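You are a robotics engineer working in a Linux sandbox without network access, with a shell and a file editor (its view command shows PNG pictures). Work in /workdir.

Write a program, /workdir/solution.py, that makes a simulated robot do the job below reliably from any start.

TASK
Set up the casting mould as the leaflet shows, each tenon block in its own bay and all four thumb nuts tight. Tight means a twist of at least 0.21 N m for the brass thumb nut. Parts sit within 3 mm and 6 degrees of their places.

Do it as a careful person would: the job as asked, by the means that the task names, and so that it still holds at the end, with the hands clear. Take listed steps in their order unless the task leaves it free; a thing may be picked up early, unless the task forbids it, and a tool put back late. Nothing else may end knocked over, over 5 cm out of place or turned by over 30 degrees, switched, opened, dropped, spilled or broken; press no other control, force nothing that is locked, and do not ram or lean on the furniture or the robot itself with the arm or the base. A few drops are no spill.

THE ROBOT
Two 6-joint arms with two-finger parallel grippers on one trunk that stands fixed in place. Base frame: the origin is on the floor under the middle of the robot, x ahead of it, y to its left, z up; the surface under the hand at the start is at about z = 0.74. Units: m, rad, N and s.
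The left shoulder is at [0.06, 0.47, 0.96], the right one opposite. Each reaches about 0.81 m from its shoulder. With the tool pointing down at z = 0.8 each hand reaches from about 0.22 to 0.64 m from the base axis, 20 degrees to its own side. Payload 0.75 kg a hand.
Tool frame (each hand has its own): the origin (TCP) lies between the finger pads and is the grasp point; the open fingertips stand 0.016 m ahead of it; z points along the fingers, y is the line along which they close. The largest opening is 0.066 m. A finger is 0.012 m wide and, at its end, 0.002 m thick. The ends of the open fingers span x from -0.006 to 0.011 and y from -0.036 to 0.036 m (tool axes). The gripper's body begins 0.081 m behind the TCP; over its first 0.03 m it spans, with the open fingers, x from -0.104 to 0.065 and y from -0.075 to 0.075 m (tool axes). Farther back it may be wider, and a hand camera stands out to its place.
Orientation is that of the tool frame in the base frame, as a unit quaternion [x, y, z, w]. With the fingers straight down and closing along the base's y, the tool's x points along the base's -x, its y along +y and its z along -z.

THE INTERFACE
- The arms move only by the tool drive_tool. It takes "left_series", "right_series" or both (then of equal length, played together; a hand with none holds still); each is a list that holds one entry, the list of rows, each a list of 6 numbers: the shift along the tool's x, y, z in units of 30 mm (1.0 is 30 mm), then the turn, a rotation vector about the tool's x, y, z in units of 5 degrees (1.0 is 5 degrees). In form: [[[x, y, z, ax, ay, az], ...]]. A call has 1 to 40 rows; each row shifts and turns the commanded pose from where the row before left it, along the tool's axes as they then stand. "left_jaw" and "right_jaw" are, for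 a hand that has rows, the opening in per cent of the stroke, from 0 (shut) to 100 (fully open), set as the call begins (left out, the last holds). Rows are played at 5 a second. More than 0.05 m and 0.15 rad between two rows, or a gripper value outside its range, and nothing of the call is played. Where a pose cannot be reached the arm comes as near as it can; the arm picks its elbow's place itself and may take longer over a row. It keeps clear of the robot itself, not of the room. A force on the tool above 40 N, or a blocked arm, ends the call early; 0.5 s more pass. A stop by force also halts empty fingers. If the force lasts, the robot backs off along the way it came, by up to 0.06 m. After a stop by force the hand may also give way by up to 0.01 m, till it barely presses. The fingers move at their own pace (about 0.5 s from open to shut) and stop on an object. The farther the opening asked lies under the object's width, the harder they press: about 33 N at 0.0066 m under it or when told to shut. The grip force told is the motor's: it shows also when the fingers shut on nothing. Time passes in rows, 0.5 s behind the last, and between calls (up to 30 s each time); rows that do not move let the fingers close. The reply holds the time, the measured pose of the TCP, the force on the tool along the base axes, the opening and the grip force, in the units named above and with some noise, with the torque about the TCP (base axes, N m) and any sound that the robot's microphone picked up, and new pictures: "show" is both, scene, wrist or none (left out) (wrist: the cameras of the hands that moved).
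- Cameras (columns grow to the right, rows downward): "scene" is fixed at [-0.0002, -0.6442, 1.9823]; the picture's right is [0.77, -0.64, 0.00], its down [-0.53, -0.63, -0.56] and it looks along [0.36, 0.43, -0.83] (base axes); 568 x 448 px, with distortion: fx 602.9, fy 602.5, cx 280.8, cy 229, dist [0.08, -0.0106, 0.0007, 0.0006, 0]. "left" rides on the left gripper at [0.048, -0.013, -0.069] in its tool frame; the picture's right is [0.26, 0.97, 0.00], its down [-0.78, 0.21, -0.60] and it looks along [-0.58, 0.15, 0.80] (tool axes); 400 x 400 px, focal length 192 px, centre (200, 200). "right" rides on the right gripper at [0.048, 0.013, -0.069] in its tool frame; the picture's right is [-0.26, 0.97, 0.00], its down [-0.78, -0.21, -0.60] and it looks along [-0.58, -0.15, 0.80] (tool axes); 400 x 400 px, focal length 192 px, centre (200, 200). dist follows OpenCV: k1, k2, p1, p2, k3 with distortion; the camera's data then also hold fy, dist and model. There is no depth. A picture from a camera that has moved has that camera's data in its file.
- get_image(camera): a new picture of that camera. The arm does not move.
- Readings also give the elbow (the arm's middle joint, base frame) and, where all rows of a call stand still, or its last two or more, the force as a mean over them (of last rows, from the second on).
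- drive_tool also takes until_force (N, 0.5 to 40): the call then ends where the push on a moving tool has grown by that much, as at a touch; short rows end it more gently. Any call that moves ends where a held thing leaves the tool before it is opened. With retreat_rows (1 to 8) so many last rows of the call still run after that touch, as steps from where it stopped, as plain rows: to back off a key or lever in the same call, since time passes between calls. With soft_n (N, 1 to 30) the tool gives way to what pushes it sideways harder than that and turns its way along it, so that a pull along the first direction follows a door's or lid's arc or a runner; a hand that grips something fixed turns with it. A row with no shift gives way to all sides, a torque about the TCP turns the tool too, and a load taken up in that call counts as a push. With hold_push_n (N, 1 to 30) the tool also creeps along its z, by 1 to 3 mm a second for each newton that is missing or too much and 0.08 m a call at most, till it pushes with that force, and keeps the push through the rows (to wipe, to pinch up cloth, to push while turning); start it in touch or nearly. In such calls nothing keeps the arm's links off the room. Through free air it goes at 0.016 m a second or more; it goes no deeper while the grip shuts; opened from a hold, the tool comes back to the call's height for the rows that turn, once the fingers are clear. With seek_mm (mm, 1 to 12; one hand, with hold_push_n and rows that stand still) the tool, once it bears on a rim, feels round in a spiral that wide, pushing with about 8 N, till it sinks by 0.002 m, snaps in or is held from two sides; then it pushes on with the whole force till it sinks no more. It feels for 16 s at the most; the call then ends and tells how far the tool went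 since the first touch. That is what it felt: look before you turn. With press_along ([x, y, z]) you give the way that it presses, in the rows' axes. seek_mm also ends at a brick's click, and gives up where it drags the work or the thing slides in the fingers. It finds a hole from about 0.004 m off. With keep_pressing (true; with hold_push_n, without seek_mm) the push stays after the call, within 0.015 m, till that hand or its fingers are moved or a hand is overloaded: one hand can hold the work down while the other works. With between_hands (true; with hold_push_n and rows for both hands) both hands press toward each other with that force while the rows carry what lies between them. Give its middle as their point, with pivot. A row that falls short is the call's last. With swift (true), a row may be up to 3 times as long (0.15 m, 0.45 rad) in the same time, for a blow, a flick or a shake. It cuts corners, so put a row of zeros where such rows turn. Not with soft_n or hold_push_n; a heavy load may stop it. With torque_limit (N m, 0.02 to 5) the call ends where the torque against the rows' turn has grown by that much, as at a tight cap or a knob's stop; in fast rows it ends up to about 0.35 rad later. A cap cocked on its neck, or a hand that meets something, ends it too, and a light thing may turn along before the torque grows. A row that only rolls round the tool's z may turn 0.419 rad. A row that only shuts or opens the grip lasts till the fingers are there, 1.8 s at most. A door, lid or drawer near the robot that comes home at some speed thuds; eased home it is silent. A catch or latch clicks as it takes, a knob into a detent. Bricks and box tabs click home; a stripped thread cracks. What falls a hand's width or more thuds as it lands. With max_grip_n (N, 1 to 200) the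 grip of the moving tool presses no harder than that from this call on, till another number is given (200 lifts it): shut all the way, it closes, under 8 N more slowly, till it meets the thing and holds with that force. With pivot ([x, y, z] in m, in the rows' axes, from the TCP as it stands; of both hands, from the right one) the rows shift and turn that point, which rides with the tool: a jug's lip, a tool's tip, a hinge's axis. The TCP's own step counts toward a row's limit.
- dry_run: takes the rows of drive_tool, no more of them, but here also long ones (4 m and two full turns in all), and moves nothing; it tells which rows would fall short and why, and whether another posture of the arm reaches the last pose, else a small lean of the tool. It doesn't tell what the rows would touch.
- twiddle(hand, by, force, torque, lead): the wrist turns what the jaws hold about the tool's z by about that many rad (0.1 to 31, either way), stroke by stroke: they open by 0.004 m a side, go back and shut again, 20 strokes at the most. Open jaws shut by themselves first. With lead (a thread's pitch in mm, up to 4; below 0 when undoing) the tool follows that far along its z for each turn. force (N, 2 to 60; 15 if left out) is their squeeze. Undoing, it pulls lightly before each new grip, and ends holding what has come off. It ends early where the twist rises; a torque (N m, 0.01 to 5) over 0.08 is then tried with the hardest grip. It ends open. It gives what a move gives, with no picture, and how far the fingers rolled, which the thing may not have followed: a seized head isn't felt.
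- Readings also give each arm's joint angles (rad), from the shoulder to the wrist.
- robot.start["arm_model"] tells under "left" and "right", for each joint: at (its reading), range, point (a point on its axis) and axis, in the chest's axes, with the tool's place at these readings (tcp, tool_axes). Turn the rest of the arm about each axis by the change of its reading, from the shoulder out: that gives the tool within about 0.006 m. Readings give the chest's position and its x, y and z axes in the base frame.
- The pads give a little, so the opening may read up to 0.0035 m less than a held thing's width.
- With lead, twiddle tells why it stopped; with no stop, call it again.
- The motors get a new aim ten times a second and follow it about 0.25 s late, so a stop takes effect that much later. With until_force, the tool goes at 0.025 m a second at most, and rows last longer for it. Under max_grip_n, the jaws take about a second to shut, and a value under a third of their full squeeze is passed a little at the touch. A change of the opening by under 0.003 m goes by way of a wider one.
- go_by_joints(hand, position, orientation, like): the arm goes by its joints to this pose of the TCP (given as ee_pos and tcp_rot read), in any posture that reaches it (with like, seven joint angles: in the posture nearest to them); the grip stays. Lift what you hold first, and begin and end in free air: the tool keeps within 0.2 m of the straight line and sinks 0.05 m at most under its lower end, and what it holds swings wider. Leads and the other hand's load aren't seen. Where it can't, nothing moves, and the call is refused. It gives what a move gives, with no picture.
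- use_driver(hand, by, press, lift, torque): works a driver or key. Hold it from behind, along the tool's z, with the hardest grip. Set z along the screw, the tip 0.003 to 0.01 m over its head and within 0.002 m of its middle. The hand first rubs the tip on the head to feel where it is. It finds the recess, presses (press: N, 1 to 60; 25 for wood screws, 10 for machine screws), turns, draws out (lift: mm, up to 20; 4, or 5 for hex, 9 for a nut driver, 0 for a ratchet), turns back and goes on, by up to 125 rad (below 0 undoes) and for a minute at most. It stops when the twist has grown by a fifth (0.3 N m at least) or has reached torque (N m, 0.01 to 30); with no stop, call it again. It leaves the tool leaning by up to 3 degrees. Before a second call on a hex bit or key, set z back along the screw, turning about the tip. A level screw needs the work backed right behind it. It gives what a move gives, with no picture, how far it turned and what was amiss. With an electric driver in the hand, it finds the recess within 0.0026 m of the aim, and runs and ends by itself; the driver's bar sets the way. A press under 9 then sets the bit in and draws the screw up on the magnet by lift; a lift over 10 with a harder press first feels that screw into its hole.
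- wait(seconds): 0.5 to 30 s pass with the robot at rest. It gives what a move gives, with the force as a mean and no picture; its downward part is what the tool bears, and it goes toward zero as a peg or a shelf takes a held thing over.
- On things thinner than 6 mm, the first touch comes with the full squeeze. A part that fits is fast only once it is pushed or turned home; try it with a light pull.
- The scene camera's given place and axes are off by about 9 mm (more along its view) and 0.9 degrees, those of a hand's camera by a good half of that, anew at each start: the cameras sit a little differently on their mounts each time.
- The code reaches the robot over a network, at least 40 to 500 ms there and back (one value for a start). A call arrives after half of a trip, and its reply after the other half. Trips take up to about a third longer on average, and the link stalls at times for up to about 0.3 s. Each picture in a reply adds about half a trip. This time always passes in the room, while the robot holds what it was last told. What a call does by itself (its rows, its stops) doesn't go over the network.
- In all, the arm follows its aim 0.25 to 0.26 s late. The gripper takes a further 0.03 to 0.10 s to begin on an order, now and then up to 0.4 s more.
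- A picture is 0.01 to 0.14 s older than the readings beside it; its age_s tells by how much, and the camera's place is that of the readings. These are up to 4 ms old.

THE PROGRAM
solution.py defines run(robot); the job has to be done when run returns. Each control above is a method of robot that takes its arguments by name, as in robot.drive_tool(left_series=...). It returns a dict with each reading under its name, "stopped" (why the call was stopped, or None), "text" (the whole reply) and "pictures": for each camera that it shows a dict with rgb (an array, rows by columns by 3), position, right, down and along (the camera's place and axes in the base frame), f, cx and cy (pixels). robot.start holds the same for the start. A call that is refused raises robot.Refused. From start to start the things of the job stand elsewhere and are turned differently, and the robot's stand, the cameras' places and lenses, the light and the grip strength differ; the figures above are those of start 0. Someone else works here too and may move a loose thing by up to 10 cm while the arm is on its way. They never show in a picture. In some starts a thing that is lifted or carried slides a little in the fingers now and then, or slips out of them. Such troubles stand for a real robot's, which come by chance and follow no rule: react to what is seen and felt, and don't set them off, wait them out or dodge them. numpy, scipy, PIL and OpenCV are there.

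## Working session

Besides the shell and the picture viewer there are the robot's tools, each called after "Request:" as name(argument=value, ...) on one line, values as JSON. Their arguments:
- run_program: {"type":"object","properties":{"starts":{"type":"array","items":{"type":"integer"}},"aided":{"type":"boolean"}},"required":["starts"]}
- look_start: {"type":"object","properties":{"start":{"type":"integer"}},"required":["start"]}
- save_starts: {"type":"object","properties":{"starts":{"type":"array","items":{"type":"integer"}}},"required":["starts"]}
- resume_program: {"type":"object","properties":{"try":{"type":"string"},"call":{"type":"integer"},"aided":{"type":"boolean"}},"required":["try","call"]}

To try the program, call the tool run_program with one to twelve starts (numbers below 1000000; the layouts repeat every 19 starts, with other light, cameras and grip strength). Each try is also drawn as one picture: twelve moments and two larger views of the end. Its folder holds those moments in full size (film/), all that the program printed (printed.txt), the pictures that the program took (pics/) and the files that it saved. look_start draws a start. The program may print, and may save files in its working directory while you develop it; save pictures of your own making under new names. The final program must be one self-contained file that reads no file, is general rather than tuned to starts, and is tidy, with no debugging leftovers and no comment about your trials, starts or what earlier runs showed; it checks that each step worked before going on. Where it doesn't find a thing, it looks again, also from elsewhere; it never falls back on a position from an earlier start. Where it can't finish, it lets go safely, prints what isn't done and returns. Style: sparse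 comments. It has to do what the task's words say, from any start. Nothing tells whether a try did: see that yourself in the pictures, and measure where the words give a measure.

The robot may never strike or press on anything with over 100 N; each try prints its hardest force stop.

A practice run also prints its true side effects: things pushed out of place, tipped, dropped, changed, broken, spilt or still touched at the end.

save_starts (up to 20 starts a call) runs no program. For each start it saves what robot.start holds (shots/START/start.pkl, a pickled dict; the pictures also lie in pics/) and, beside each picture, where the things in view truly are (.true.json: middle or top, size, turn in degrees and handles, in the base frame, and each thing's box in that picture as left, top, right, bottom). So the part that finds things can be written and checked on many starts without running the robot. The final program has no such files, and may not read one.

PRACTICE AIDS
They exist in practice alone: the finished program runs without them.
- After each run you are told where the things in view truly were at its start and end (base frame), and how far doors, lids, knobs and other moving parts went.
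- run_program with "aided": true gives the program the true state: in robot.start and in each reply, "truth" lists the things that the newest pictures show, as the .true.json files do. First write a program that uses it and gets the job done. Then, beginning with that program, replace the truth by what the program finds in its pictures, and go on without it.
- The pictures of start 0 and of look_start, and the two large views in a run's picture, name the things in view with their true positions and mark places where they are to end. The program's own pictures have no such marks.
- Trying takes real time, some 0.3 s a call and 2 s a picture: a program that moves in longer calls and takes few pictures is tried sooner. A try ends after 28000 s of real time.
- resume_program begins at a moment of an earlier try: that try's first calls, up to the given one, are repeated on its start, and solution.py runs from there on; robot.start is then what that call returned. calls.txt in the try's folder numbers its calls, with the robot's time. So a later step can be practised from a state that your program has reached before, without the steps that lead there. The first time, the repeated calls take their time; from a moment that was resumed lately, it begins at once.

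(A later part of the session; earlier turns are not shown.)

```bash
cd /workdir; ls; md5sum solution.py; wc -l src/*.py; ls runs 2>/dev/null | tail -30
```

```text
ba.py
dev.py
e1.py
e2.py
e3.py
e4.py
e5.py
geo.py
kin.py
kin2.py
lib0.py
mk.sh
mont.py
pics
runs
shots
solution.py
src
src_030
src_036
src_038
src_039
src_pre_tidy
start0
tmp
aca87b60cb3d9bb218a5e23adeb0dfbc  solution.py
    88 src/a_base.py
   156 src/b_shapes.py
   271 src/c_vision.py
   222 src/d_parts.py
   448 src/e_world.py
   322 src/f_arm.py
   486 src/g_plan.py
   722 src/h_job.py
     8 src/i_run.py
  2723 total
037_start1942
037_start1953
037_start1961
037_start1972
037_start1991
037_start2010
038_start45
038_start47
038_start49
038_start52
038_start53
038_start56
038_start58
038_start60
038_start63
038_start65
038_start67
038_start69
039_start75
039_start76
039_start77
039_start78
039_start79
039_start80
039_start81
039_start82
039_start83
039_start84
039_start85
039_start86
```

```bash
cd /workdir; cat src/h_job.py
```

```text
# ---------------------------------------------------------------- the job

# Targets of the first looks, for the left hand: x, y and distance in mm; swing, tilt and roll in degrees.
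SURVEY = [(-180, 300, 300, 0, 0, 0), (0, 400, 300, 0, 10, -30), (200, 320, 300, 0, 20, 0), (20, 200, 270, -30, 10, 20),
          (40, 20, 270, 10, 35, 0), (0, 20, 300, -30, 20, -35), (-30, 30, 260, 30, 10, 40), (-170, 20, 300, 20, 0, 0),
          (-190, 170, 300, 0, 0, 0)]
PECK, PITCH, TIGHT, ASTRIDE = 7 * MM, 1.25 * MM, 0.21, 42
# For entering corner first, along and across a part: how far it dips and how far short it lands (mm).
DIPS = {END_WALL: ((3, 1.7), (2, 1.8)), BAY_WALL: ((3, 1.2), (1.2, 1.8)),
        **dict.fromkeys(BLOCKS, ((2.5, 2.5), (2.5, 2.5)))}
# How far a round part is moved along the line of sight, on which it is seen worst, from one attempt to the next (mm).
GROPING = (0, 0, 0, 2.5, -2.5, 5, 1, -5, 3.5, -1, -3.5, 0, 2, -2)


def is_on_plate(part):
    return (np.abs(apply(inv(PLATE.T), part.T[:3, 3]))[:2] < PLATE.shape.high[:2]).all()


def about_pinch(cov, grip):
    """Covariance of a held part's nudge, given that of one about the point where it is pinched."""
    J = np.eye(6)
    J[:3, 3:] = np.cross(np.eye(3), grip[:3, 3] - PINCH).T
    return J @ cov @ J.T


def squared_up(kind, grip):
    """Where a part lies in the hand once the closing fingers have centred and aligned it."""
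    across = grip[1, :3]
    normal = unit(across * [1, 1, 0]) if kind.is_round else np.sign(across) * (np.abs(across) == np.abs(across).max())
    axis = np.cross(grip[:3, :3] @ normal, [0, 1, 0])
    grip = pose(PINCH, rot(unit(axis) * np.arcsin(min(norm(axis), 1)))) @ pose(-PINCH) @ grip
    grip[1, 3] = 0
    return grip @ pose(R=rot_z(np.arctan2(-grip[1, 0], grip[1, 1]) * kind.is_round))


def corner_first(kind, mouth, way, turn):
    """Poses that dip a corner of a part into its seat, slide it against the seat's corner and set the part level."""
    signs = np.array([(1, 1), (-1, -1), (1, -1), (-1, 1)][turn % 4])
    (dip, short), axes = np.array(DIPS[kind]) * MM * signs, kind.upright(mouth)[:3, :2]
    pushes = (1.0 if kind is BAY_WALL else 2.2, 2.2)
    corner = mouth[:3, 3] + axes @ (signs * kind.half[:2]) - kind.half[2] * UP
    tilt, short, push = np.cross(UP, axes @ (dip / (2 * kind.half[:2]))), axes @ short, axes @ (signs * pushes) * MM
    poses = []
    for depth, share, tilted in ((-3, 0, 1), (-1, 0, 1), (1, 0, 1), (3, 0, 1), (4.5, 0.3, 1), (5.5, 0.65, 1),
                                 (6.5, 1, 1), (8, 1, 1), (9, 0.9, 0.7), (9, 0.7, 0.3), (9, 0.55, 0), (9, 0.5, 0)):
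        step = share * (short + push) - short + (min(depth, 1 + 3 * tilted) * (way + UP) - depth * UP) * MM
        poses.append(pose(corner + step, rot(tilted * tilt)) @ pose(-corner) @ mouth)
    return poses


def stirring(mouth, way, turn):
    """Poses that set a part on its studs and stir it about while bearing down."""
    angles = 2.4 * turn + np.arange(14) * 0.9
    radii = np.sin(np.linspace(0.5, np.pi, 14)) * min(1.2 + 0.3 * turn, 3) * MM
    steps = [depth * MM * way for depth in (-3, -1, 1, 3, 5)]
    steps += [PECK * way + radius * rot_z(angle)[0] for angle, radius in zip(angles, radii)]
    return [shifted(mouth, step) for step in steps + [PECK * way - depth * MM * UP for depth in (1.5, 3)]]


class Job:
    def __init__(self, robot):
        self.robot, self.world, self.steps = robot, World(), leaflet_steps()
        self.seats = [seat for step in self.steps for seat in step]
        self.arms, self.mishap = [Arm(robot, name) for name in ('left', 'right')], np.zeros(3)
        self.sway, self.searches = collections.defaultdict(float), collections.Counter()
        self.setbacks = (Trouble, robot.Refused, np.linalg.LinAlgError)

    # ------------------------------------------------ moving and looking

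    def other(self, arm):
        return self.arms[arm is self.arms[0]]

    def loads(self, *arms):
        return [Body(arm.held.shape, arm.tool() @ arm.grip) for arm in arms if arm.held]

    def travel(self, arm, end, jaw=None):
        """Go to a posture. The other arm makes way if it is near the route, or near what lies below its end."""
        other, low = self.other(arm), arm.solve(shifted(arm.tool(end), -0.07 * UP))
        if min(room_at(arm, q, 66, other.bodies()) for q in (end, low)) > 0.025 and self.move(arm, end, jaw):
            return
        parked = self.move(other, PARKED) or self.move(arm, PARKED) and self.move(other, PARKED)
        if not (parked and self.move_round(arm, end, jaw)):
            raise Trouble(f'no clear way for the {arm.name} arm')

    def move_round(self, arm, end, jaw):
        """Go to a posture, if need be by way of the parked one. Gives whether there was a way."""
        return self.move(arm, end, jaw) or self.move(arm, PARKED) and self.move(arm, end, jaw)

    def move(self, arm, end, jaw=None):
        """Go to a posture if there is a clear way. Gives whether there was."""
        if arm.unanchored > 120:
            with contextlib.suppress(self.robot.Refused):
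                arm.anchor(arm.q - lag(arm.q, -1))
        if np.allclose(arm.wanted, end):
            return True
        other = self.other(arm)
        scene = self.world.scene() + other.bodies() + self.loads(other)
        stations = route(arm, arm.q, end, max(arm.opening, jaw or 0), scene)
        if stations is None:
            return False
        stations = [arm.wanted] + stations
        arm.drift, arm.trim, arm.landings = np.eye(4), np.zeros(6), 0
        arm.follow([q for a, b in zip(stations, stations[1:]) for q in ramp(a, b)] + [end], jaw)
        return True

    def look(self, *arms, play=2.5):
        """Take pictures with the hands' cameras, and learn from them where the hands and the first one's load are.

        Where the plate may have slid farther than usual, the parts that hide it help to find it."""
        views, plates, scene = [], [], self.world.scene()
        clamped = play > 2.5 and all(seat.part for seat in self.steps[3])
        fitted = [seat.part for seat in self.seats if clamped and seat.part and seat.kind not in BLOCKS + [WASHER]]
        for arm in arms:
            view, other = arm.picture(), self.other(arm)
            arm.add_fix(view, arm.place_view(view, scene + other.bodies() + self.loads(other), play, fitted)[0])
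            views, plates = views + [view], plates + [PLATE.T.copy()]
        for arm, view, plate in zip(arms, views, plates):
            view.T = PLATE.T @ inv(plate) @ view.T
            arm.drift = view.T @ inv(arm.camera(view.q)[0])
        for seat in self.seats:
            if seat.part:
                seat.part.T = seat.T
        for arm, view in zip(arms, views):
            view.hand = [Body(view.hand[0].shape, arm.tool())] + self.other(arm).bodies()
            view.sort_colours(scene + self.loads(*self.arms))
        if arms[0].held:
            self.check_hold(arms[0], views)
        for view in views:
            view.hand += self.loads(*self.arms)
        return views

    def check_hold(self, arm, views):
        """Find how the held part lies in the fingers: about as before, turned between the pads, or slid."""
        part, tool, found = arm.held, arm.tool(), []
        turn = np.kron(np.eye(2), tool[:3, :3])
        if arm.opening < arm.width - 5:
            raise Trouble(f'the {part.kind.name} has slipped out of the fingers')
        for shift, angle in ((0.9, 1.0), (1.0, 7), (4.5, 7)):
            part.T = tool @ arm.hold
            cov = about_pinch(spread((shift, 0.4, shift), (0.5, angle, 0.5)), arm.hold)
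            fit = locate_body(part, views, self.world.scene() + [part], turn @ cov @ turn.T)[1]
            found.append((fit, part.kind.nearest(part.T, tool @ arm.hold)))
        best = np.argmax(self.world.judge(part, views, *zip(*found)) - np.array([0, 0.06, 0.09]) / len(views) ** 2)
        part.fit, part.T = found[best]
        arm.grip = inv(tool) @ part.T
        if best:
            arm.hold = arm.grip

    def watch(self, arm, sights, postures, across):
        """Post the other arm where it sees some points while this one works in some postures. Gives who can look."""
        other = self.other(arm)
        scene = self.world.scene() + [body for q in postures for body in arm.bodies(q)]
        line = other.camera(other.q)[0][:3, 3] - np.mean(sights, 0)
        near = norm(line) < 0.33 and abs(unit(line) @ across) < 0.45
        if near and room_at(other, other.q, 66, scene) > 0.02 and in_sight(other, other.q, sights, scene) == 1:
            return arm, other
        swing, rolls = (12 if other.name == 'left' else -12) * DEG, np.array([0, -50, 50]) * DEG
        q = viewpoint(other, sights, (0.24, 0.28, 0.33, 0.39), scene, swing, 10 * DEG, rolls, across)
        if q is not None and self.move_round(other, q, 66):
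            return arm, other
        self.move(other, PARKED)
        return (arm,)

    def overview(self):
        """The scene camera's picture, with what the dark arms hide now filled in from the first one."""
        first = self.robot.start['pictures']['scene']['rgb']
        picture = self.robot.get_image(camera='scene')['pictures']['scene']
        lighter = cv2.blur(first.sum(2) / (picture['rgb'].sum(2) + 1.0), (3, 3)) > 1.1
        return {**picture, 'rgb': np.where(lighter[..., None], first, picture['rgb'])}

    def survey(self):
        """Find the tray, calibrate both arms on it, and find the leaflet and the parts."""
        for arm in self.arms:
            arm.anchor(PARKED)
            arm.wanted = PARKED
        tries = [(*find_tray(picture), picture) for picture in (self.overview(), self.robot.start['pictures']['scene'])]
        frame, _, picture = tries[0] if tries[0][1] > 0.8 * tries[1][1] else tries[1]
        above, ROOM.T = Sight(picture), inv(frame)
        above.T = inv(frame) @ above.T
        locate_camera(above, FURNITURE, spread(10, 0.9))
        above.sort_colours(FURNITURE)
        self.world.find_leaflet([above])
        views = []
        for arm in self.arms:
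            arm.origin = inv(frame) @ arm.shoulder
        for arm, side in zip(self.arms, (1, -1)):
            taken = []
            for x, y, distance, swing, tilt, roll in SURVEY:
                q = viewpoint(arm, np.array([(x, side * y, 0)]) * MM, [distance * MM], FURNITURE,
                              side * swing * DEG, tilt * DEG, [side * roll * DEG])
                if q is not None:
                    self.travel(arm, q, 66)
                    taken.append(arm.picture())
            if arm.calibrate(taken) < 4:
                raise Trouble(f'the {arm.name} camera does not find the tray')
            self.move(arm, PARKED)
            views += taken
        ROOM.T = shifted(ROOM.T, np.mean([arm.errors[6:9] for arm in self.arms], 0))
        for view in views:
            view.sort_colours(FURNITURE)
        self.world.find_leaflet(views + [above])
        self.world.check_racks(views + [above])
        for view in views:
            self.world.absorb(view)
        self.world.review(views)
        return views

    # ------------------------------------------------ taking and putting down

    def vacancy(self, part, *first):
        return next(seat for seat in [*first, *self.seats] if seat.kind is part.kind and not seat.part)

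    def choose(self, seat):
        """The loose part that is easiest to bring to a seat, and the plan for it. Strays on the plate come first."""
        strays = [part for part in self.world.parts if part.seat is None and is_on_plate(part)]
        for part in sorted(strays, key=lambda part: part.kind is seat.kind):
            plan = plan_for(self.arms, part, self.vacancy(part, seat), self.world.scene(part))
            if plan:
                return plan, part
        if not self.world.loose(seat.kind) and self.searches[seat.kind] < 2:
            self.search(seat.kind)
            self.searches[seat.kind] += not self.world.loose(seat.kind)
        parts = sorted(self.world.loose(seat.kind), key=lambda part: norm(part.T[:3, 3] - seat.T[:3, 3]))
        for quick in (True, False):
            plans = [(plan_for(self.arms, part, seat, self.world.scene(part), quick), part) for part in parts]
            plans = [(plan, part) for plan, part in plans if plan and (plan.cost < 4 or not quick)]
            if plans:
                return min(plans, key=lambda entry: entry[0].cost)
        raise Trouble(f'no {seat.kind.name} is found within reach')

    def approach(self, seat):
        """Hover over a part for a seat, once a close look agrees with the plan. Gives both."""
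        for _ in range(5):
            plan, part = self.choose(seat)
            expected = part.T
            self.travel(plan.arm, plan.arm.solve(shifted(plan.tool, HOVER * UP)), 66)
            view, = self.look(plan.arm)
            there = self.world.confirm(part, view)
            self.world.absorb(view, part)
            self.world.prune()
            if there and part in self.world.parts:
                part.T = part.kind.nearest(part.T, expected)
                plan.tool, change = part.T @ inv(expected) @ plan.tool, gap(expected, part.T)
                room = hand_room(plan.tool, plan.opening, self.world.scene(), MM)
                fits = room > (-2 if plan.is_awkward else 0.2) * MM and np.isfinite(strain(plan.arm.solve(plan.tool)))
                if fits and norm(change[:3]) < 0.015 and norm(change[3:]) < 0.2:
                    return plan, part
                part.T = part.kind.upright(part.T)
        raise Trouble(f'the {seat.kind.name} is not where it seemed to be')

    def poise(self, plan, part):
        """Bring the fingertips to just above a part. Gives the height of its top and the tool's pose."""
        top = part.T[2, 3] + part.kind.depth(-part.T[:3, :3])
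        over = shifted(plan.tool, (top + 5 * MM - apply(plan.tool, TIPS)[:, 2].min()) * UP)
        plan.arm.set_jaw(plan.opening, 1)
        plan.arm.land(over, TIPS, 1.2 * MM, 4)
        return top, over

    def shove(self, plan, part):
        """Slide a part along. The fingertip begins slowly and bearing down, so as to drop into a narrow gap."""
        arm, way = plan.arm, unit(plan.shove)
        self.poise(plan, part)
        for along, lower, step in ((-1, 0, 4), (-1, 5, 2.5), (6, 5, 1), (10, 2, 2)):
            arm.glide(shifted(plan.tool, (along * way - lower * UP) * MM), step * MM)
        part.T, part.views, part.misses = shifted(part.T, plan.shove), [], 0
        arm.glide(shifted(plan.tool, plan.shove + 3 * MM * way - 2 * MM * UP), 4 * MM)
        arm.glide(shifted(plan.tool, plan.shove + HOVER * UP), 7 * MM)

    def take(self, plan, part):
        """Get the fingers down round a part, close them, lift it and look how it is held."""
        arm, kind = plan.arm, part.kind
        part.misses += 1
        top, over = self.poise(plan, part)

        def height():
            return apply(arm.tool(), PINCH)[2] - apply(plan.tool, PINCH)[2]

< truncated lines 279-429 >
....is_round else 0.52 * min(PECK, depth)
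        for sent in {BAR: [0.021, depth], WASHER: [0.014, depth], NUT: [depth + 4 * MM]}.get(kind, []) + [None]:
            sunk, astray = self.sunk(arm, seat), gap(mouth, arm.tool() @ arm.grip)[:3] * [1, 1, 0]
            if (sunk.min() + sunk.mean()) / 2 < least or norm(astray) > 8 * MM:
                return False
            if sent is None or sunk.min() > depth - 1.5 * MM:
                return True
            arm.trim = arm.trim + 0.5 * (arm.solve(shifted(arm.tool(), -astray.clip(-5 * MM, 5 * MM))) - arm.q)
            arm.glide(shifted(mouth, sent * way) @ inv(arm.grip), 4 * MM)
            self.look(*eyes)
            least = 0.52 * min(sent, depth)

    def hover(self, arm, seat):
        """Hold a part over its seat, with the other arm watching if that helps. Gives who can look."""
        goal, mouth, _ = self.release_pose(arm, seat)
        kind, tools = seat.kind, np.array([shifted(mouth, 0.022 * UP), shifted(mouth, 0.05 * UP), goal]) @ inv(arm.grip)
        self.travel(arm, arm.solve(tools[0]))
        sights = apply(kind.upright(mouth), kind.half * [(-0.9, 0, 0.3), (0.9, 0, 0.3), (0, 0, -1)])
        across = unit(arm.camera(arm.q)[0][:3, 3] - mouth[:3, 3]) if kind.is_round else mouth[:3, 0]
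        return (arm,) if kind in BLOCKS else self.watch(arm, sights, arm.solve(tools), across)

    def insert(self, arm, seat):
        """Work the held part into its seat, let go once it is seen to be in, and check it again."""
        eyes = None
        for attempt in range(len(GROPING)):
            goal, mouth, opening = self.release_pose(arm, seat)
            if seat.kind.is_round:
                outward = unit((mouth[:3, 3] - arm.camera(arm.q)[0][:3, 3]) * [1, 1, 0])
                goal, mouth = (shifted(T, GROPING[attempt] * MM * outward) for T in (goal, mouth))
            off = gap(arm.tool() @ arm.grip, mouth)
            if eyes is None or norm(off[:2]) > 0.012 or norm(off[3:]) > 0.3:
                eyes = self.hover(arm, seat)
            else:
                self.peck(arm, seat, mouth, attempt)
            before, views = inv(PLATE.T), self.look(*eyes)
            goal, mouth = PLATE.T @ before @ np.array([goal, mouth])
            if (self.hang_in if seat.kind is BAY_WALL else self.slide_in)(arm, seat, goal, mouth, eyes):
                part = self.let_go(arm, opening, HOVER + (mouth[2, 3] - goal[2, 3]) / 2)
                views = self.look(*eyes)
                self.check_seat(seat, part, views)
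                for end in self.steps[1] * (seat.kind is BAY_WALL):
                    self.check_seat(end, end.part, views)
                return
            if self.sunk(arm, seat).max() > -5 * MM:
                arm.glide(shifted(arm.tool(), (self.sunk(arm, seat).max() + 9 * MM) * UP), 4 * MM)
                views = self.look(*eyes)
            if seat.kind is BAY_WALL:
                self.follow_slots(seat, views)
        raise Trouble(f'the {seat.kind.name} does not go in')

    def check_seat(self, seat, part, views):
        if self.world.is_seated(part, seat, views):
            part.T, part.seat, seat.part = seat.T.copy(), seat, part
        else:
            part.views, self.mishap = views, seat.T[:3, 3]
            seat.clear()
            if self.world.coverage_in(part, views) < 0.45:
                self.world.parts.remove(part)

    def fill(self, seat):
        """Bring a part nearer to a seat, or into it. An end wall can only go in once the bay walls are out."""
        for bay in self.steps[2] * (seat.kind is END_WALL):
            bay.clear()
        plan, part = self.approach(seat)
        if plan.shove is not None:
            self.shove(plan, part)
            return
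        self.take(plan, part)
        arm, direct = plan.arm, plan.direct
        if part.kind in (END_WALL, BAY_WALL, BAR) and abs(arm.grip[1, 2]) > 0.7:
            arm, direct = self.other(arm), self.hand_over(arm, self.vacancy(part, seat))
        if direct and part.kind is seat.kind:
            self.insert(arm, seat)
        else:
            self.put_down(arm, plan.stop)

    # ------------------------------------------------ turning the nuts

    def gauge(self, arm, seat):
        """Look how far a nut has come down its stud. Gives the gap that is left above its washer."""
        part, views, found = seat.part, self.look(arm, play=4), []
        for lower in (0, 1.5 * MM):
            part.T = shifted(seat.T, -lower * UP)
            found.append((locate_body(part, views, self.world.scene(), spread((0.3, 0.3, 1.5), 0.2))[1], part.T))
        fit, part.T = max(found, key=lambda entry: entry[0])
        if fit < 0.25 and self.world.coverage_in(part, views) < 0.5:
            raise Trouble('the nut does not show on its stud')
        if fit > 0.2:
            seat.place[2, 3] = part.T[2, 3]
        return seat.place[2, 3] - NUT_DOWN * MM

    def straddle(self, stroke, attitudes):
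        """Bring the open fingers down on both sides of a nut, and rehearse the sweep."""
        arm, other = stroke.arm, self.other(stroke.arm)
        self.travel(arm, arm.solve(shifted(stroke.tools(attitudes)[0], 0.035 * UP)), ASTRIDE)
        if min(room_at(arm, q, ASTRIDE, other.bodies()) for q in arm.solve(stroke.tools(attitudes))) < 0.025:
            self.travel(other, PARKED)
        self.gauge(arm, stroke.seat)
        arm.land(stroke.tools(attitudes)[0], TIPS, 1.2 * MM, 4)
        stroke.idle = np.mean([self.sweep(stroke, attitudes, ASTRIDE) for _ in range(2)])

    def sweep(self, stroke, attitudes, jaw, **options):
        """Set the fingers to `jaw` mm, turn, open them and swing back. Gives the twist at the end of the turn."""
        arm, tools = stroke.arm, stroke.tools(attitudes)
        bearing = np.array([shifted(T, -min(k / 2, 1) * (stroke.veer + 1.5 * MM * UP)) for k, T in enumerate(tools)])
        arm.follow([arm.wanted] * 2 + list(arm.solve(bearing)), jaw, **options)
        twist = arm.twist()
        if jaw == ASTRIDE:
            off = apply(arm.tool(), PINCH) - apply(tools[-1], PINCH) + 1.5 * MM * UP
            stroke.veer = (stroke.veer + 0.7 * off).clip(-6 * MM, 6 * MM)
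        arm.follow([arm.wanted] + list(arm.solve(tools[::-1])), ASTRIDE)
        arm.landings = 2
        arm.correct(tools[0])
        return twist

    def turn(self, stroke, attitudes, count, jaw, **options):
        """Turn a nut through the first `count` attitudes, once the fingers stand well about it. Gives its twist."""
        arm = stroke.arm
        if arm.miss(stroke.tools(attitudes)[0], TIPS) > 3 * MM:
            self.sweep(stroke, attitudes, ASTRIDE)
        if arm.miss(stroke.tools(attitudes)[0], TIPS) > 4.5 * MM or np.abs(arm.trim).max() > 0.035:
            arm.rise(0.03)
            self.straddle(stroke, attitudes)
        return self.sweep(stroke, attitudes[:count], jaw, **options) - stroke.idle

    def run_down(self, seat):
        """Spin a nut down till it nearly bears; any farther would lever up the other end of its bar."""
        stroke = Stroke(self.arms, seat, self.world.scene(seat.part))
        arm, stalls = stroke.arm, 0
        self.straddle(stroke, stroke.long)
        left = self.gauge(arm, seat) - 0.8 * MM
        while left > 0.2 * MM:
            steps = int(np.ceil(min(left, PITCH) / PITCH * 2 * np.pi / stroke.STEP))
            for done in range(0, steps, len(stroke.long) - 1):
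                self.turn(stroke, stroke.long, steps - done + 1, 26)
            before, left = left, self.gauge(arm, seat) - 0.8 * MM
            stalls = stalls + 1 if before - left < 0.3 * min(before, PITCH) else 0
            if stalls > 1 and left < 2.5 * MM:
                break
            if stalls > 2:
                seat.clear()
                raise Trouble('the nut does not run down its stud')
        seat.stage = 1
        arm.rise(HOVER)

    def tighten(self, seat):
        """Turn a nut in short sweeps with the full grip, till ample twist is felt repeatedly or it goes no farther.

        If a near nut comes tight all at once, its bar was still free to tip, and the far nut is tried again."""
        stroke = Stroke(self.arms, seat, self.world.scene(seat.part))
        arm, twists, signs, stalls = stroke.arm, [], 0, 0
        self.straddle(stroke, stroke.short)
        gaps = [self.gauge(arm, seat)]
        while signs < 3 and stalls < 4:
            if len(gaps) > 40:
                raise Trouble('the nut does not get tight')
            try:
                twists.append(self.turn(stroke, stroke.short, 6 - stalls, 0, torque_limit=TIGHT + 0.06))
                signs += twists[-1] > TIGHT + 0.08
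            except Resisted:
                twists.append(TIGHT + 0.06)
                signs += 2
                arm.set_jaw(ASTRIDE, 3)
                if signs < 3:
                    arm.glide(shifted(arm.tool(), 0.03 * UP), 7 * MM)
                    self.straddle(stroke, stroke.short)
            gaps.append(self.gauge(arm, seat))
            stalls += len(gaps) > 14 and np.mean(gaps[-9:-6]) - np.mean(gaps[-3:]) < 0.25 * MM
        seat.stage, seat.twist = 2, max(twists)
        far = self.steps[-1][self.steps[-1].index(seat) % 2]
        rising = [0] + twists[:np.argmax(np.array(twists) >= min(seat.twist, TIGHT))]
        if far is not seat and np.mean(rising[-3:]) < 0.12:
            far.stage = min(far.stage, 1)
        arm.rise(HOVER)

    # ------------------------------------------------ putting things right

    def look_at(self, spot, swing=0.0, play=2.5):
        """Take in the things round a point with a hand that can see it. Gives the view, or None."""
        def cost(arm):
            return norm(arm.base[:3, 3] - spot) + np.sign(arm.base[1, 3]) * swing / 4

        for arm in sorted(self.arms, key=cost):
            q = viewpoint(arm, spot[None], (0.22, 0.27, 0.33), self.world.scene(), swing, 15 * DEG,
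                          np.array([0, -40, 40]) * DEG)
            if q is not None:
                self.travel(arm, q, 66)
                view, = self.look(arm, play=play)
                self.world.absorb(view)
                self.world.prune()
                return view
        return None

    def search(self, kind, reach=9.0):
        """Look about within `reach` of where something went amiss, until no part of a kind is missing."""
        spots = [np.array([x, y, 0]) * MM for x in (-190, 0, 190) for y in (-480, -320, -160, 0, 160, 320)]
        spots = sorted([self.mishap] + spots, key=lambda spot: norm(spot - self.mishap))
        for swing, spot in itertools.product(np.array([0, 40, -40]) * DEG, spots):
            if kind not in self.world.missing():
                return
            if norm((spot - self.mishap)[:2]) > reach:
                continue
            known, level = list(self.world.parts), level_under(np.r_[spot[:2], 0.2], self.world.scene(LEAFLET))
            view = self.look_at(np.r_[spot[:2], max(level, 0)], swing)
            for part in [part for part in self.world.parts if part not in known]:
                views = [view, self.look_at(part.T[:3, 3], swing - np.sign(swing + 0.1) * 45 * DEG) or view]
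                if part in self.world.parts:
                    self.world.review(views, [part])

    def inspect(self):
        """Check, from two sides, where the plate lies and the parts on it that nothing holds in yet."""
        blocks, ends, bays, bars, _, nuts = self.steps
        seats = [seat for step, cover in ((blocks, bays), (ends + bays, bars))
                 if not any(seat.part for seat in cover) for seat in step]
        seats = [seat for seat in seats + nuts if seat.part and not seat.stage]
        views = [self.look_at(0.05 * UP, swing * DEG, play) for swing, play in ((-25, 8), (25, 2.5))]
        for seat in seats * any(views):
            self.check_seat(seat, seat.part, list(filter(None, views)))

    def back_off(self, arm):
        """Lift a hand clear of what is near it. If its load holds it back, that is let go."""
        if arm.held and arm.opening < arm.width - 5:
            arm.held = None
        if not arm.held and (arm.opening < 5 or arm.reply[f'{arm.name}_grip_force'] > 5):
            arm.set_jaw(arm.opening + 12)
        for _ in range(4):
            if room_at(arm, arm.q, arm.opening, self.world.scene()) > 0.015:
                break
            try:
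                arm.glide(shifted(arm.tool(), 0.022 * UP), 6 * MM)
            except Trouble:
                if arm.held and arm.opening > arm.width - 5:
                    self.let_go(arm, arm.width + 8)
                raise

    def recover(self):
        """After a mishap: free the hands, put their loads down, check the mould and look for what is lost."""
        for arm in self.arms:
            self.back_off(arm)
        for arm in self.arms:
            if arm.held:
                self.look(arm)
                self.put_down(arm, None)
        self.inspect()
        for kind in self.world.missing():
            self.search(kind, 0.15)

    def to_do(self):
        """What is left to do, in order, as pairs of an action and a seat."""
        tasks, nuts = [], self.steps[-1]
        for seat in self.seats:
            tasks += [(self.fill, seat)] * (not seat.part) + [(self.run_down, seat)] * (seat in nuts and not seat.stage)
        return tasks + [(self.tighten, seat) for seat in nuts if seat.stage < 2]

    def attempt(self, action, *seat):
        """Gives whether an action went through."""
        try:
            action(*seat)
            return True
        except self.setbacks as trouble:
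            print(*seat, trouble, sep=': ')
            return False

    def assemble(self, patience=12):
        """Do the steps in their order, taking stock after each mishap, till one has been tried too often."""
        tries = collections.Counter()
        while self.to_do():
            task = self.to_do()[0]
            tries[task] += 1
            if tries[task] > patience:
                return
            if not self.attempt(*task):
                self.mishap = min((arm.tool()[:3, 3] for arm in self.arms), key=lambda place: place[2])
                if not any(self.attempt(self.recover) for _ in range(6)):
                    return

    def withdraw(self):
        """Leave both hands empty and clear of the work."""
        for arm in self.arms * 2:
            with contextlib.suppress(*self.setbacks):
                self.back_off(arm)
                if arm.held:
                    self.put_down(arm, None)
                self.move(arm, PARKED)

    def report(self):
        for seat in self.seats:
            if not seat.part:
                print(f'Not done: the {seat} is not in place.')
            elif seat.kind is NUT and seat.stage < 2:
                print(f'Not done: the {seat} is not tight.')
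            elif seat.kind is NUT:
                sign = f'{seat.twist:.2f} N m were read' if seat.twist >= TIGHT else 'the full grip turns it no more'
                print(f'The {seat} is tight: {sign}.')
```

```bash
cd /workdir; sed -n 276,432p src/h_job.py
```

```text
        def height():
            return apply(arm.tool(), PINCH)[2] - apply(plan.tool, PINCH)[2]

        spare = np.clip(top - apply(plan.tool, PINCH)[2] - 2.5 * MM, 2.5 * MM, 7 * MM)
        for tries, highest in enumerate((2.5 * MM, spare, spare)):
            arm.glide(plan.tool, 4 * MM)
            if height() > 0.7 * MM:
                arm.press(min(height(), 4 * MM))
            if plan.is_awkward:
                arm.press(np.clip(2 * height(), 0, 6 * MM))
                break
            astray = arm.miss(shifted(plan.tool, height() * UP), TIPS)
            if astray < (2.1 + 0.7 * tries) * MM and -2.5 * MM < height() < highest:
                break
            if height() > spare + 2.5 * MM or tries == 2:
                raise Trouble(f'the fingers did not get down round the {kind.name}')
            arm.landings = 1
            arm.correct(plan.tool)
            arm.glide(over, 6 * MM)
            arm.descend(over)
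        tool = arm.tool()
        arm.set_jaw(0, 3)
        if not plan.width - 4.5 < arm.opening < plan.opening - 4:
            arm.set_jaw(plan.opening)
            raise Trouble(f'the fingers did not close on the {kind.name}')
        self.world.parts.remove(part)
        arm.held, arm.width, part.misses = part, plan.width, 0
        arm.hold = arm.grip = squared_up(kind, inv(tool) @ part.T)
        arm.rise(HOVER + 0.015 * is_on_plate(part), 9 * MM)
        self.look(arm)

    def hand_over(self, giver, seat):
        """Pass a part that lay flat to the other hand, which takes it by its faces. Gives whether that can fit it."""
        taker, part, width = self.other(giver), giver.held, 2 * seat.kind.half[1] / MM
        where, grasp, direct = meeting(giver, taker, seat, self.world.scene())
        self.travel(giver, giver.solve(where @ inv(giver.grip)))
        standoff = taker.solve(where @ grasp @ pose(-0.06 * UP))
        if not self.move_round(taker, standoff, width + 22):
            raise Trouble(f'no clear way for the {taker.name} arm')
        self.look(giver, taker)
        tool = giver.tool() @ giver.grip @ grasp
        taker.land(tool @ pose(-0.025 * UP), TIPS, 2 * MM, 3, way=tool[:3, 2])
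        taker.glide(tool, 5 * MM)
        grip = inv(taker.tool()) @ giver.tool() @ giver.grip
        taker.set_jaw(0, 3)
        if not width - 4.5 < taker.opening < width + 4:
            taker.set_jaw(width + 22)
            taker.glide(tool @ pose(-0.06 * UP), 8 * MM)
            raise Trouble(f'the other hand did not close on the {part.kind.name}')
        giver.held, taker.held, taker.width = None, part, width
        taker.hold = taker.grip = squared_up(part.kind, grip)
        giver.set_jaw(66, 3)
        giver.glide(giver.tool(giver.wanted) @ pose(-0.07 * UP), 8 * MM)
        self.look(taker, giver)
        return direct

    def let_go(self, arm, opening, rise=HOVER):
        """Open the fingers and lift them clear. Gives the part, which is in the world again."""
        part = arm.held
        part.T, part.views, part.racked = arm.tool() @ arm.grip, [], False
        arm.relax()
        arm.set_jaw(opening)
        arm.held = None
        self.world.parts.append(part)
        arm.rise(rise)
        return part

    def put_down(self, arm, stop):
        """Set the held part on a free spot, as near as may be to the pose `stop`."""
        kind = arm.held.kind
        site = staging_site([arm], kind, self.world.scene(), 0.6 * MM, inv(arm.grip)[None])
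        if stop is not None:
            site.cost[0, :, 0] += [norm(gap(stop, kind.nearest(T, stop)) * np.repeat([60, 8], 3)) for T in site.poses]
        k = site.best(0, 0, arm.width) if len(site.poses) else None
        if k is None:
            raise Trouble(f'no place to put the {kind.name} down')
        self.travel(arm, arm.solve(shifted(site.tool(k, 0), 0.025 * UP)))
        self.look(arm)
        tool = site.poses[k] @ inv(arm.grip)
        arm.land(shifted(tool, 6 * MM * UP), TIPS, 2 * MM, 2)
        arm.press(0.009)
        part = self.let_go(arm, site.allows(k, 0))
        part.T = kind.upright(lying_flat(kind, part.T, Ground(self.world.scene(part), part.T[:3, 3])))

    # ------------------------------------------------ fitting

    def sunk(self, arm, seat):
        """How far the corners of the held part's underside are past the mouth of its seat."""
        kind = seat.kind
        underside = kind.half * CORNERS[::2] * ((0.4, 0.4, 1) if kind.is_round else 1)
        corners = apply(kind.upright(arm.tool() @ arm.grip), underside)
        return seat.T[2, 3] - kind.half[2] + seat.entry - corners[:, 2]

    def follow_slots(self, seat, views):
        """The end walls have play in their grooves: aim a bay wall at its slots as they stand."""
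        ends = []
        for end in self.steps[1]:
            end.part.T = end.T.copy()
            locate_body(end.part, views, self.world.scene(), spread((0.5, 0.6, 0.1), (1.0, 0.1, 0.3)))
            slot = min(SLOTS, key=lambda x: abs(apply(end.T, [x * MM, 0, 0])[0] - seat.T[0, 3]))
            ends.append(apply(end.part.T, np.array([slot, 1.6, 23]) * MM))
        along = ends[1] - ends[0]
        seat.place = inv(PLATE.T) @ pose((*np.mean(ends, 0)[:2], seat.T[2, 3]), rot_z(np.arctan2(along[1], along[0])))

    def release_pose(self, arm, seat):
        """Where the held part is to be let go, the pose in which it meets its seat's mouth, and the jaw's opening."""
        now = arm.tool() @ arm.grip
        for margin in (0.4 * MM, -1.2 * MM):
            site = seat_site([arm], seat, self.world.scene(), margin, inv(arm.grip)[None])
            if norm(now[:2, 3] - seat.T[:2, 3]) < 0.02:
                site.cost[0, :, 0] += [3 * norm(gap(now, T)[3:]) for T in site.poses]
            k = site.best(0, 0, arm.width)
            if k is not None:
                goal = site.poses[k]
                rise = seat.T[2, 3] + seat.entry - goal[2, 3]
                return goal, shifted(goal, rise * seat.kind.upright(goal)[:3, 2]), site.allows(k, 0)
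        raise Trouble(f'the {seat.kind.name} cannot be put in as it is held')

    def peck(self, arm, seat, mouth, attempt):
        """Bring the held part to its seat's mouth and work it in under a light push."""
        kind, to_tool = seat.kind, inv(arm.grip)
        way = arm.give(mouth @ to_tool, mouth[:3, 3] - kind.half[2] * UP)
        for turn in range(attempt, attempt + 4):
            moves = corner_first(kind, mouth, way, turn) if kind in DIPS else stirring(mouth, way, turn)
            q = arm.solve(moves[0] @ to_tool)
            easy = strain(q) < strain(arm.solve(mouth @ to_tool)) + 0.5
            if easy and clearance(hand_at(moves[0] @ to_tool, arm.width), self.world.scene(), MM) > 0:
                break
        else:
            moves = stirring(mouth, way, attempt)
        arm.land(moves[0] @ to_tool, apply(arm.grip, kind.half * [(-1, 0, -1), (1, 0, -1)]), 1.3 * MM, 3, way=way)
        sway = self.sway[arm] * PLATE.T[:3, 1] * (kind is BAY_WALL)
        with contextlib.suppress(Halted):
            arm.follow([arm.solve(shifted(T, -min(k / 6, 1) * sway) @ to_tool) for k, T in enumerate(moves)][1:])

    def hang_in(self, arm, seat, goal, mouth, eyes):
        """Whether a bay wall hangs in both its slots. If it is pushed along them, it may have left one."""
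        for push in (5 * MM, 0):
            sunk, astray = self.sunk(arm, seat), gap(mouth, arm.tool() @ arm.grip)[:3] @ PLATE.T[:3, 1]
            if push and sunk.max() > 3 * MM:
                self.sway[arm] = np.clip(self.sway[arm] + 0.5 * np.clip(astray, -4 * MM, 4 * MM), -4 * MM, 4 * MM)
            if sunk.min() < 3 * MM or max(abs(astray), np.ptp(sunk)) > 3.5 * MM:
                break
            if sunk.min() > min(6.5 * MM, mouth[2, 3] - goal[2, 3] - 1.5 * MM):
                return True
            if push:
                arm.press(push)
                self.look(*eyes)
        return False

    def slide_in(self, arm, seat, goal, mouth, eyes):
        """Take a part that has entered on down in steps, while all of it follows. Gives whether it did."""
        kind, way, depth = seat.kind, unit(gap(mouth, goal)[:3]), norm(gap(mouth, goal)[:3])
        least = 1.5 * MM if kind.is_round else 0.52 * min(PECK, depth)
        for sent in {BAR: [0.021, depth], WASHER: [0.014, depth], NUT: [depth + 4 * MM]}.get(kind, []) + [None]:
            sunk, astray = self.sunk(arm, seat), gap(mouth, arm.tool() @ arm.grip)[:3] * [1, 1, 0]
            if (sunk.min() + sunk.mean()) / 2 < least or norm(astray) > 8 * MM:
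```

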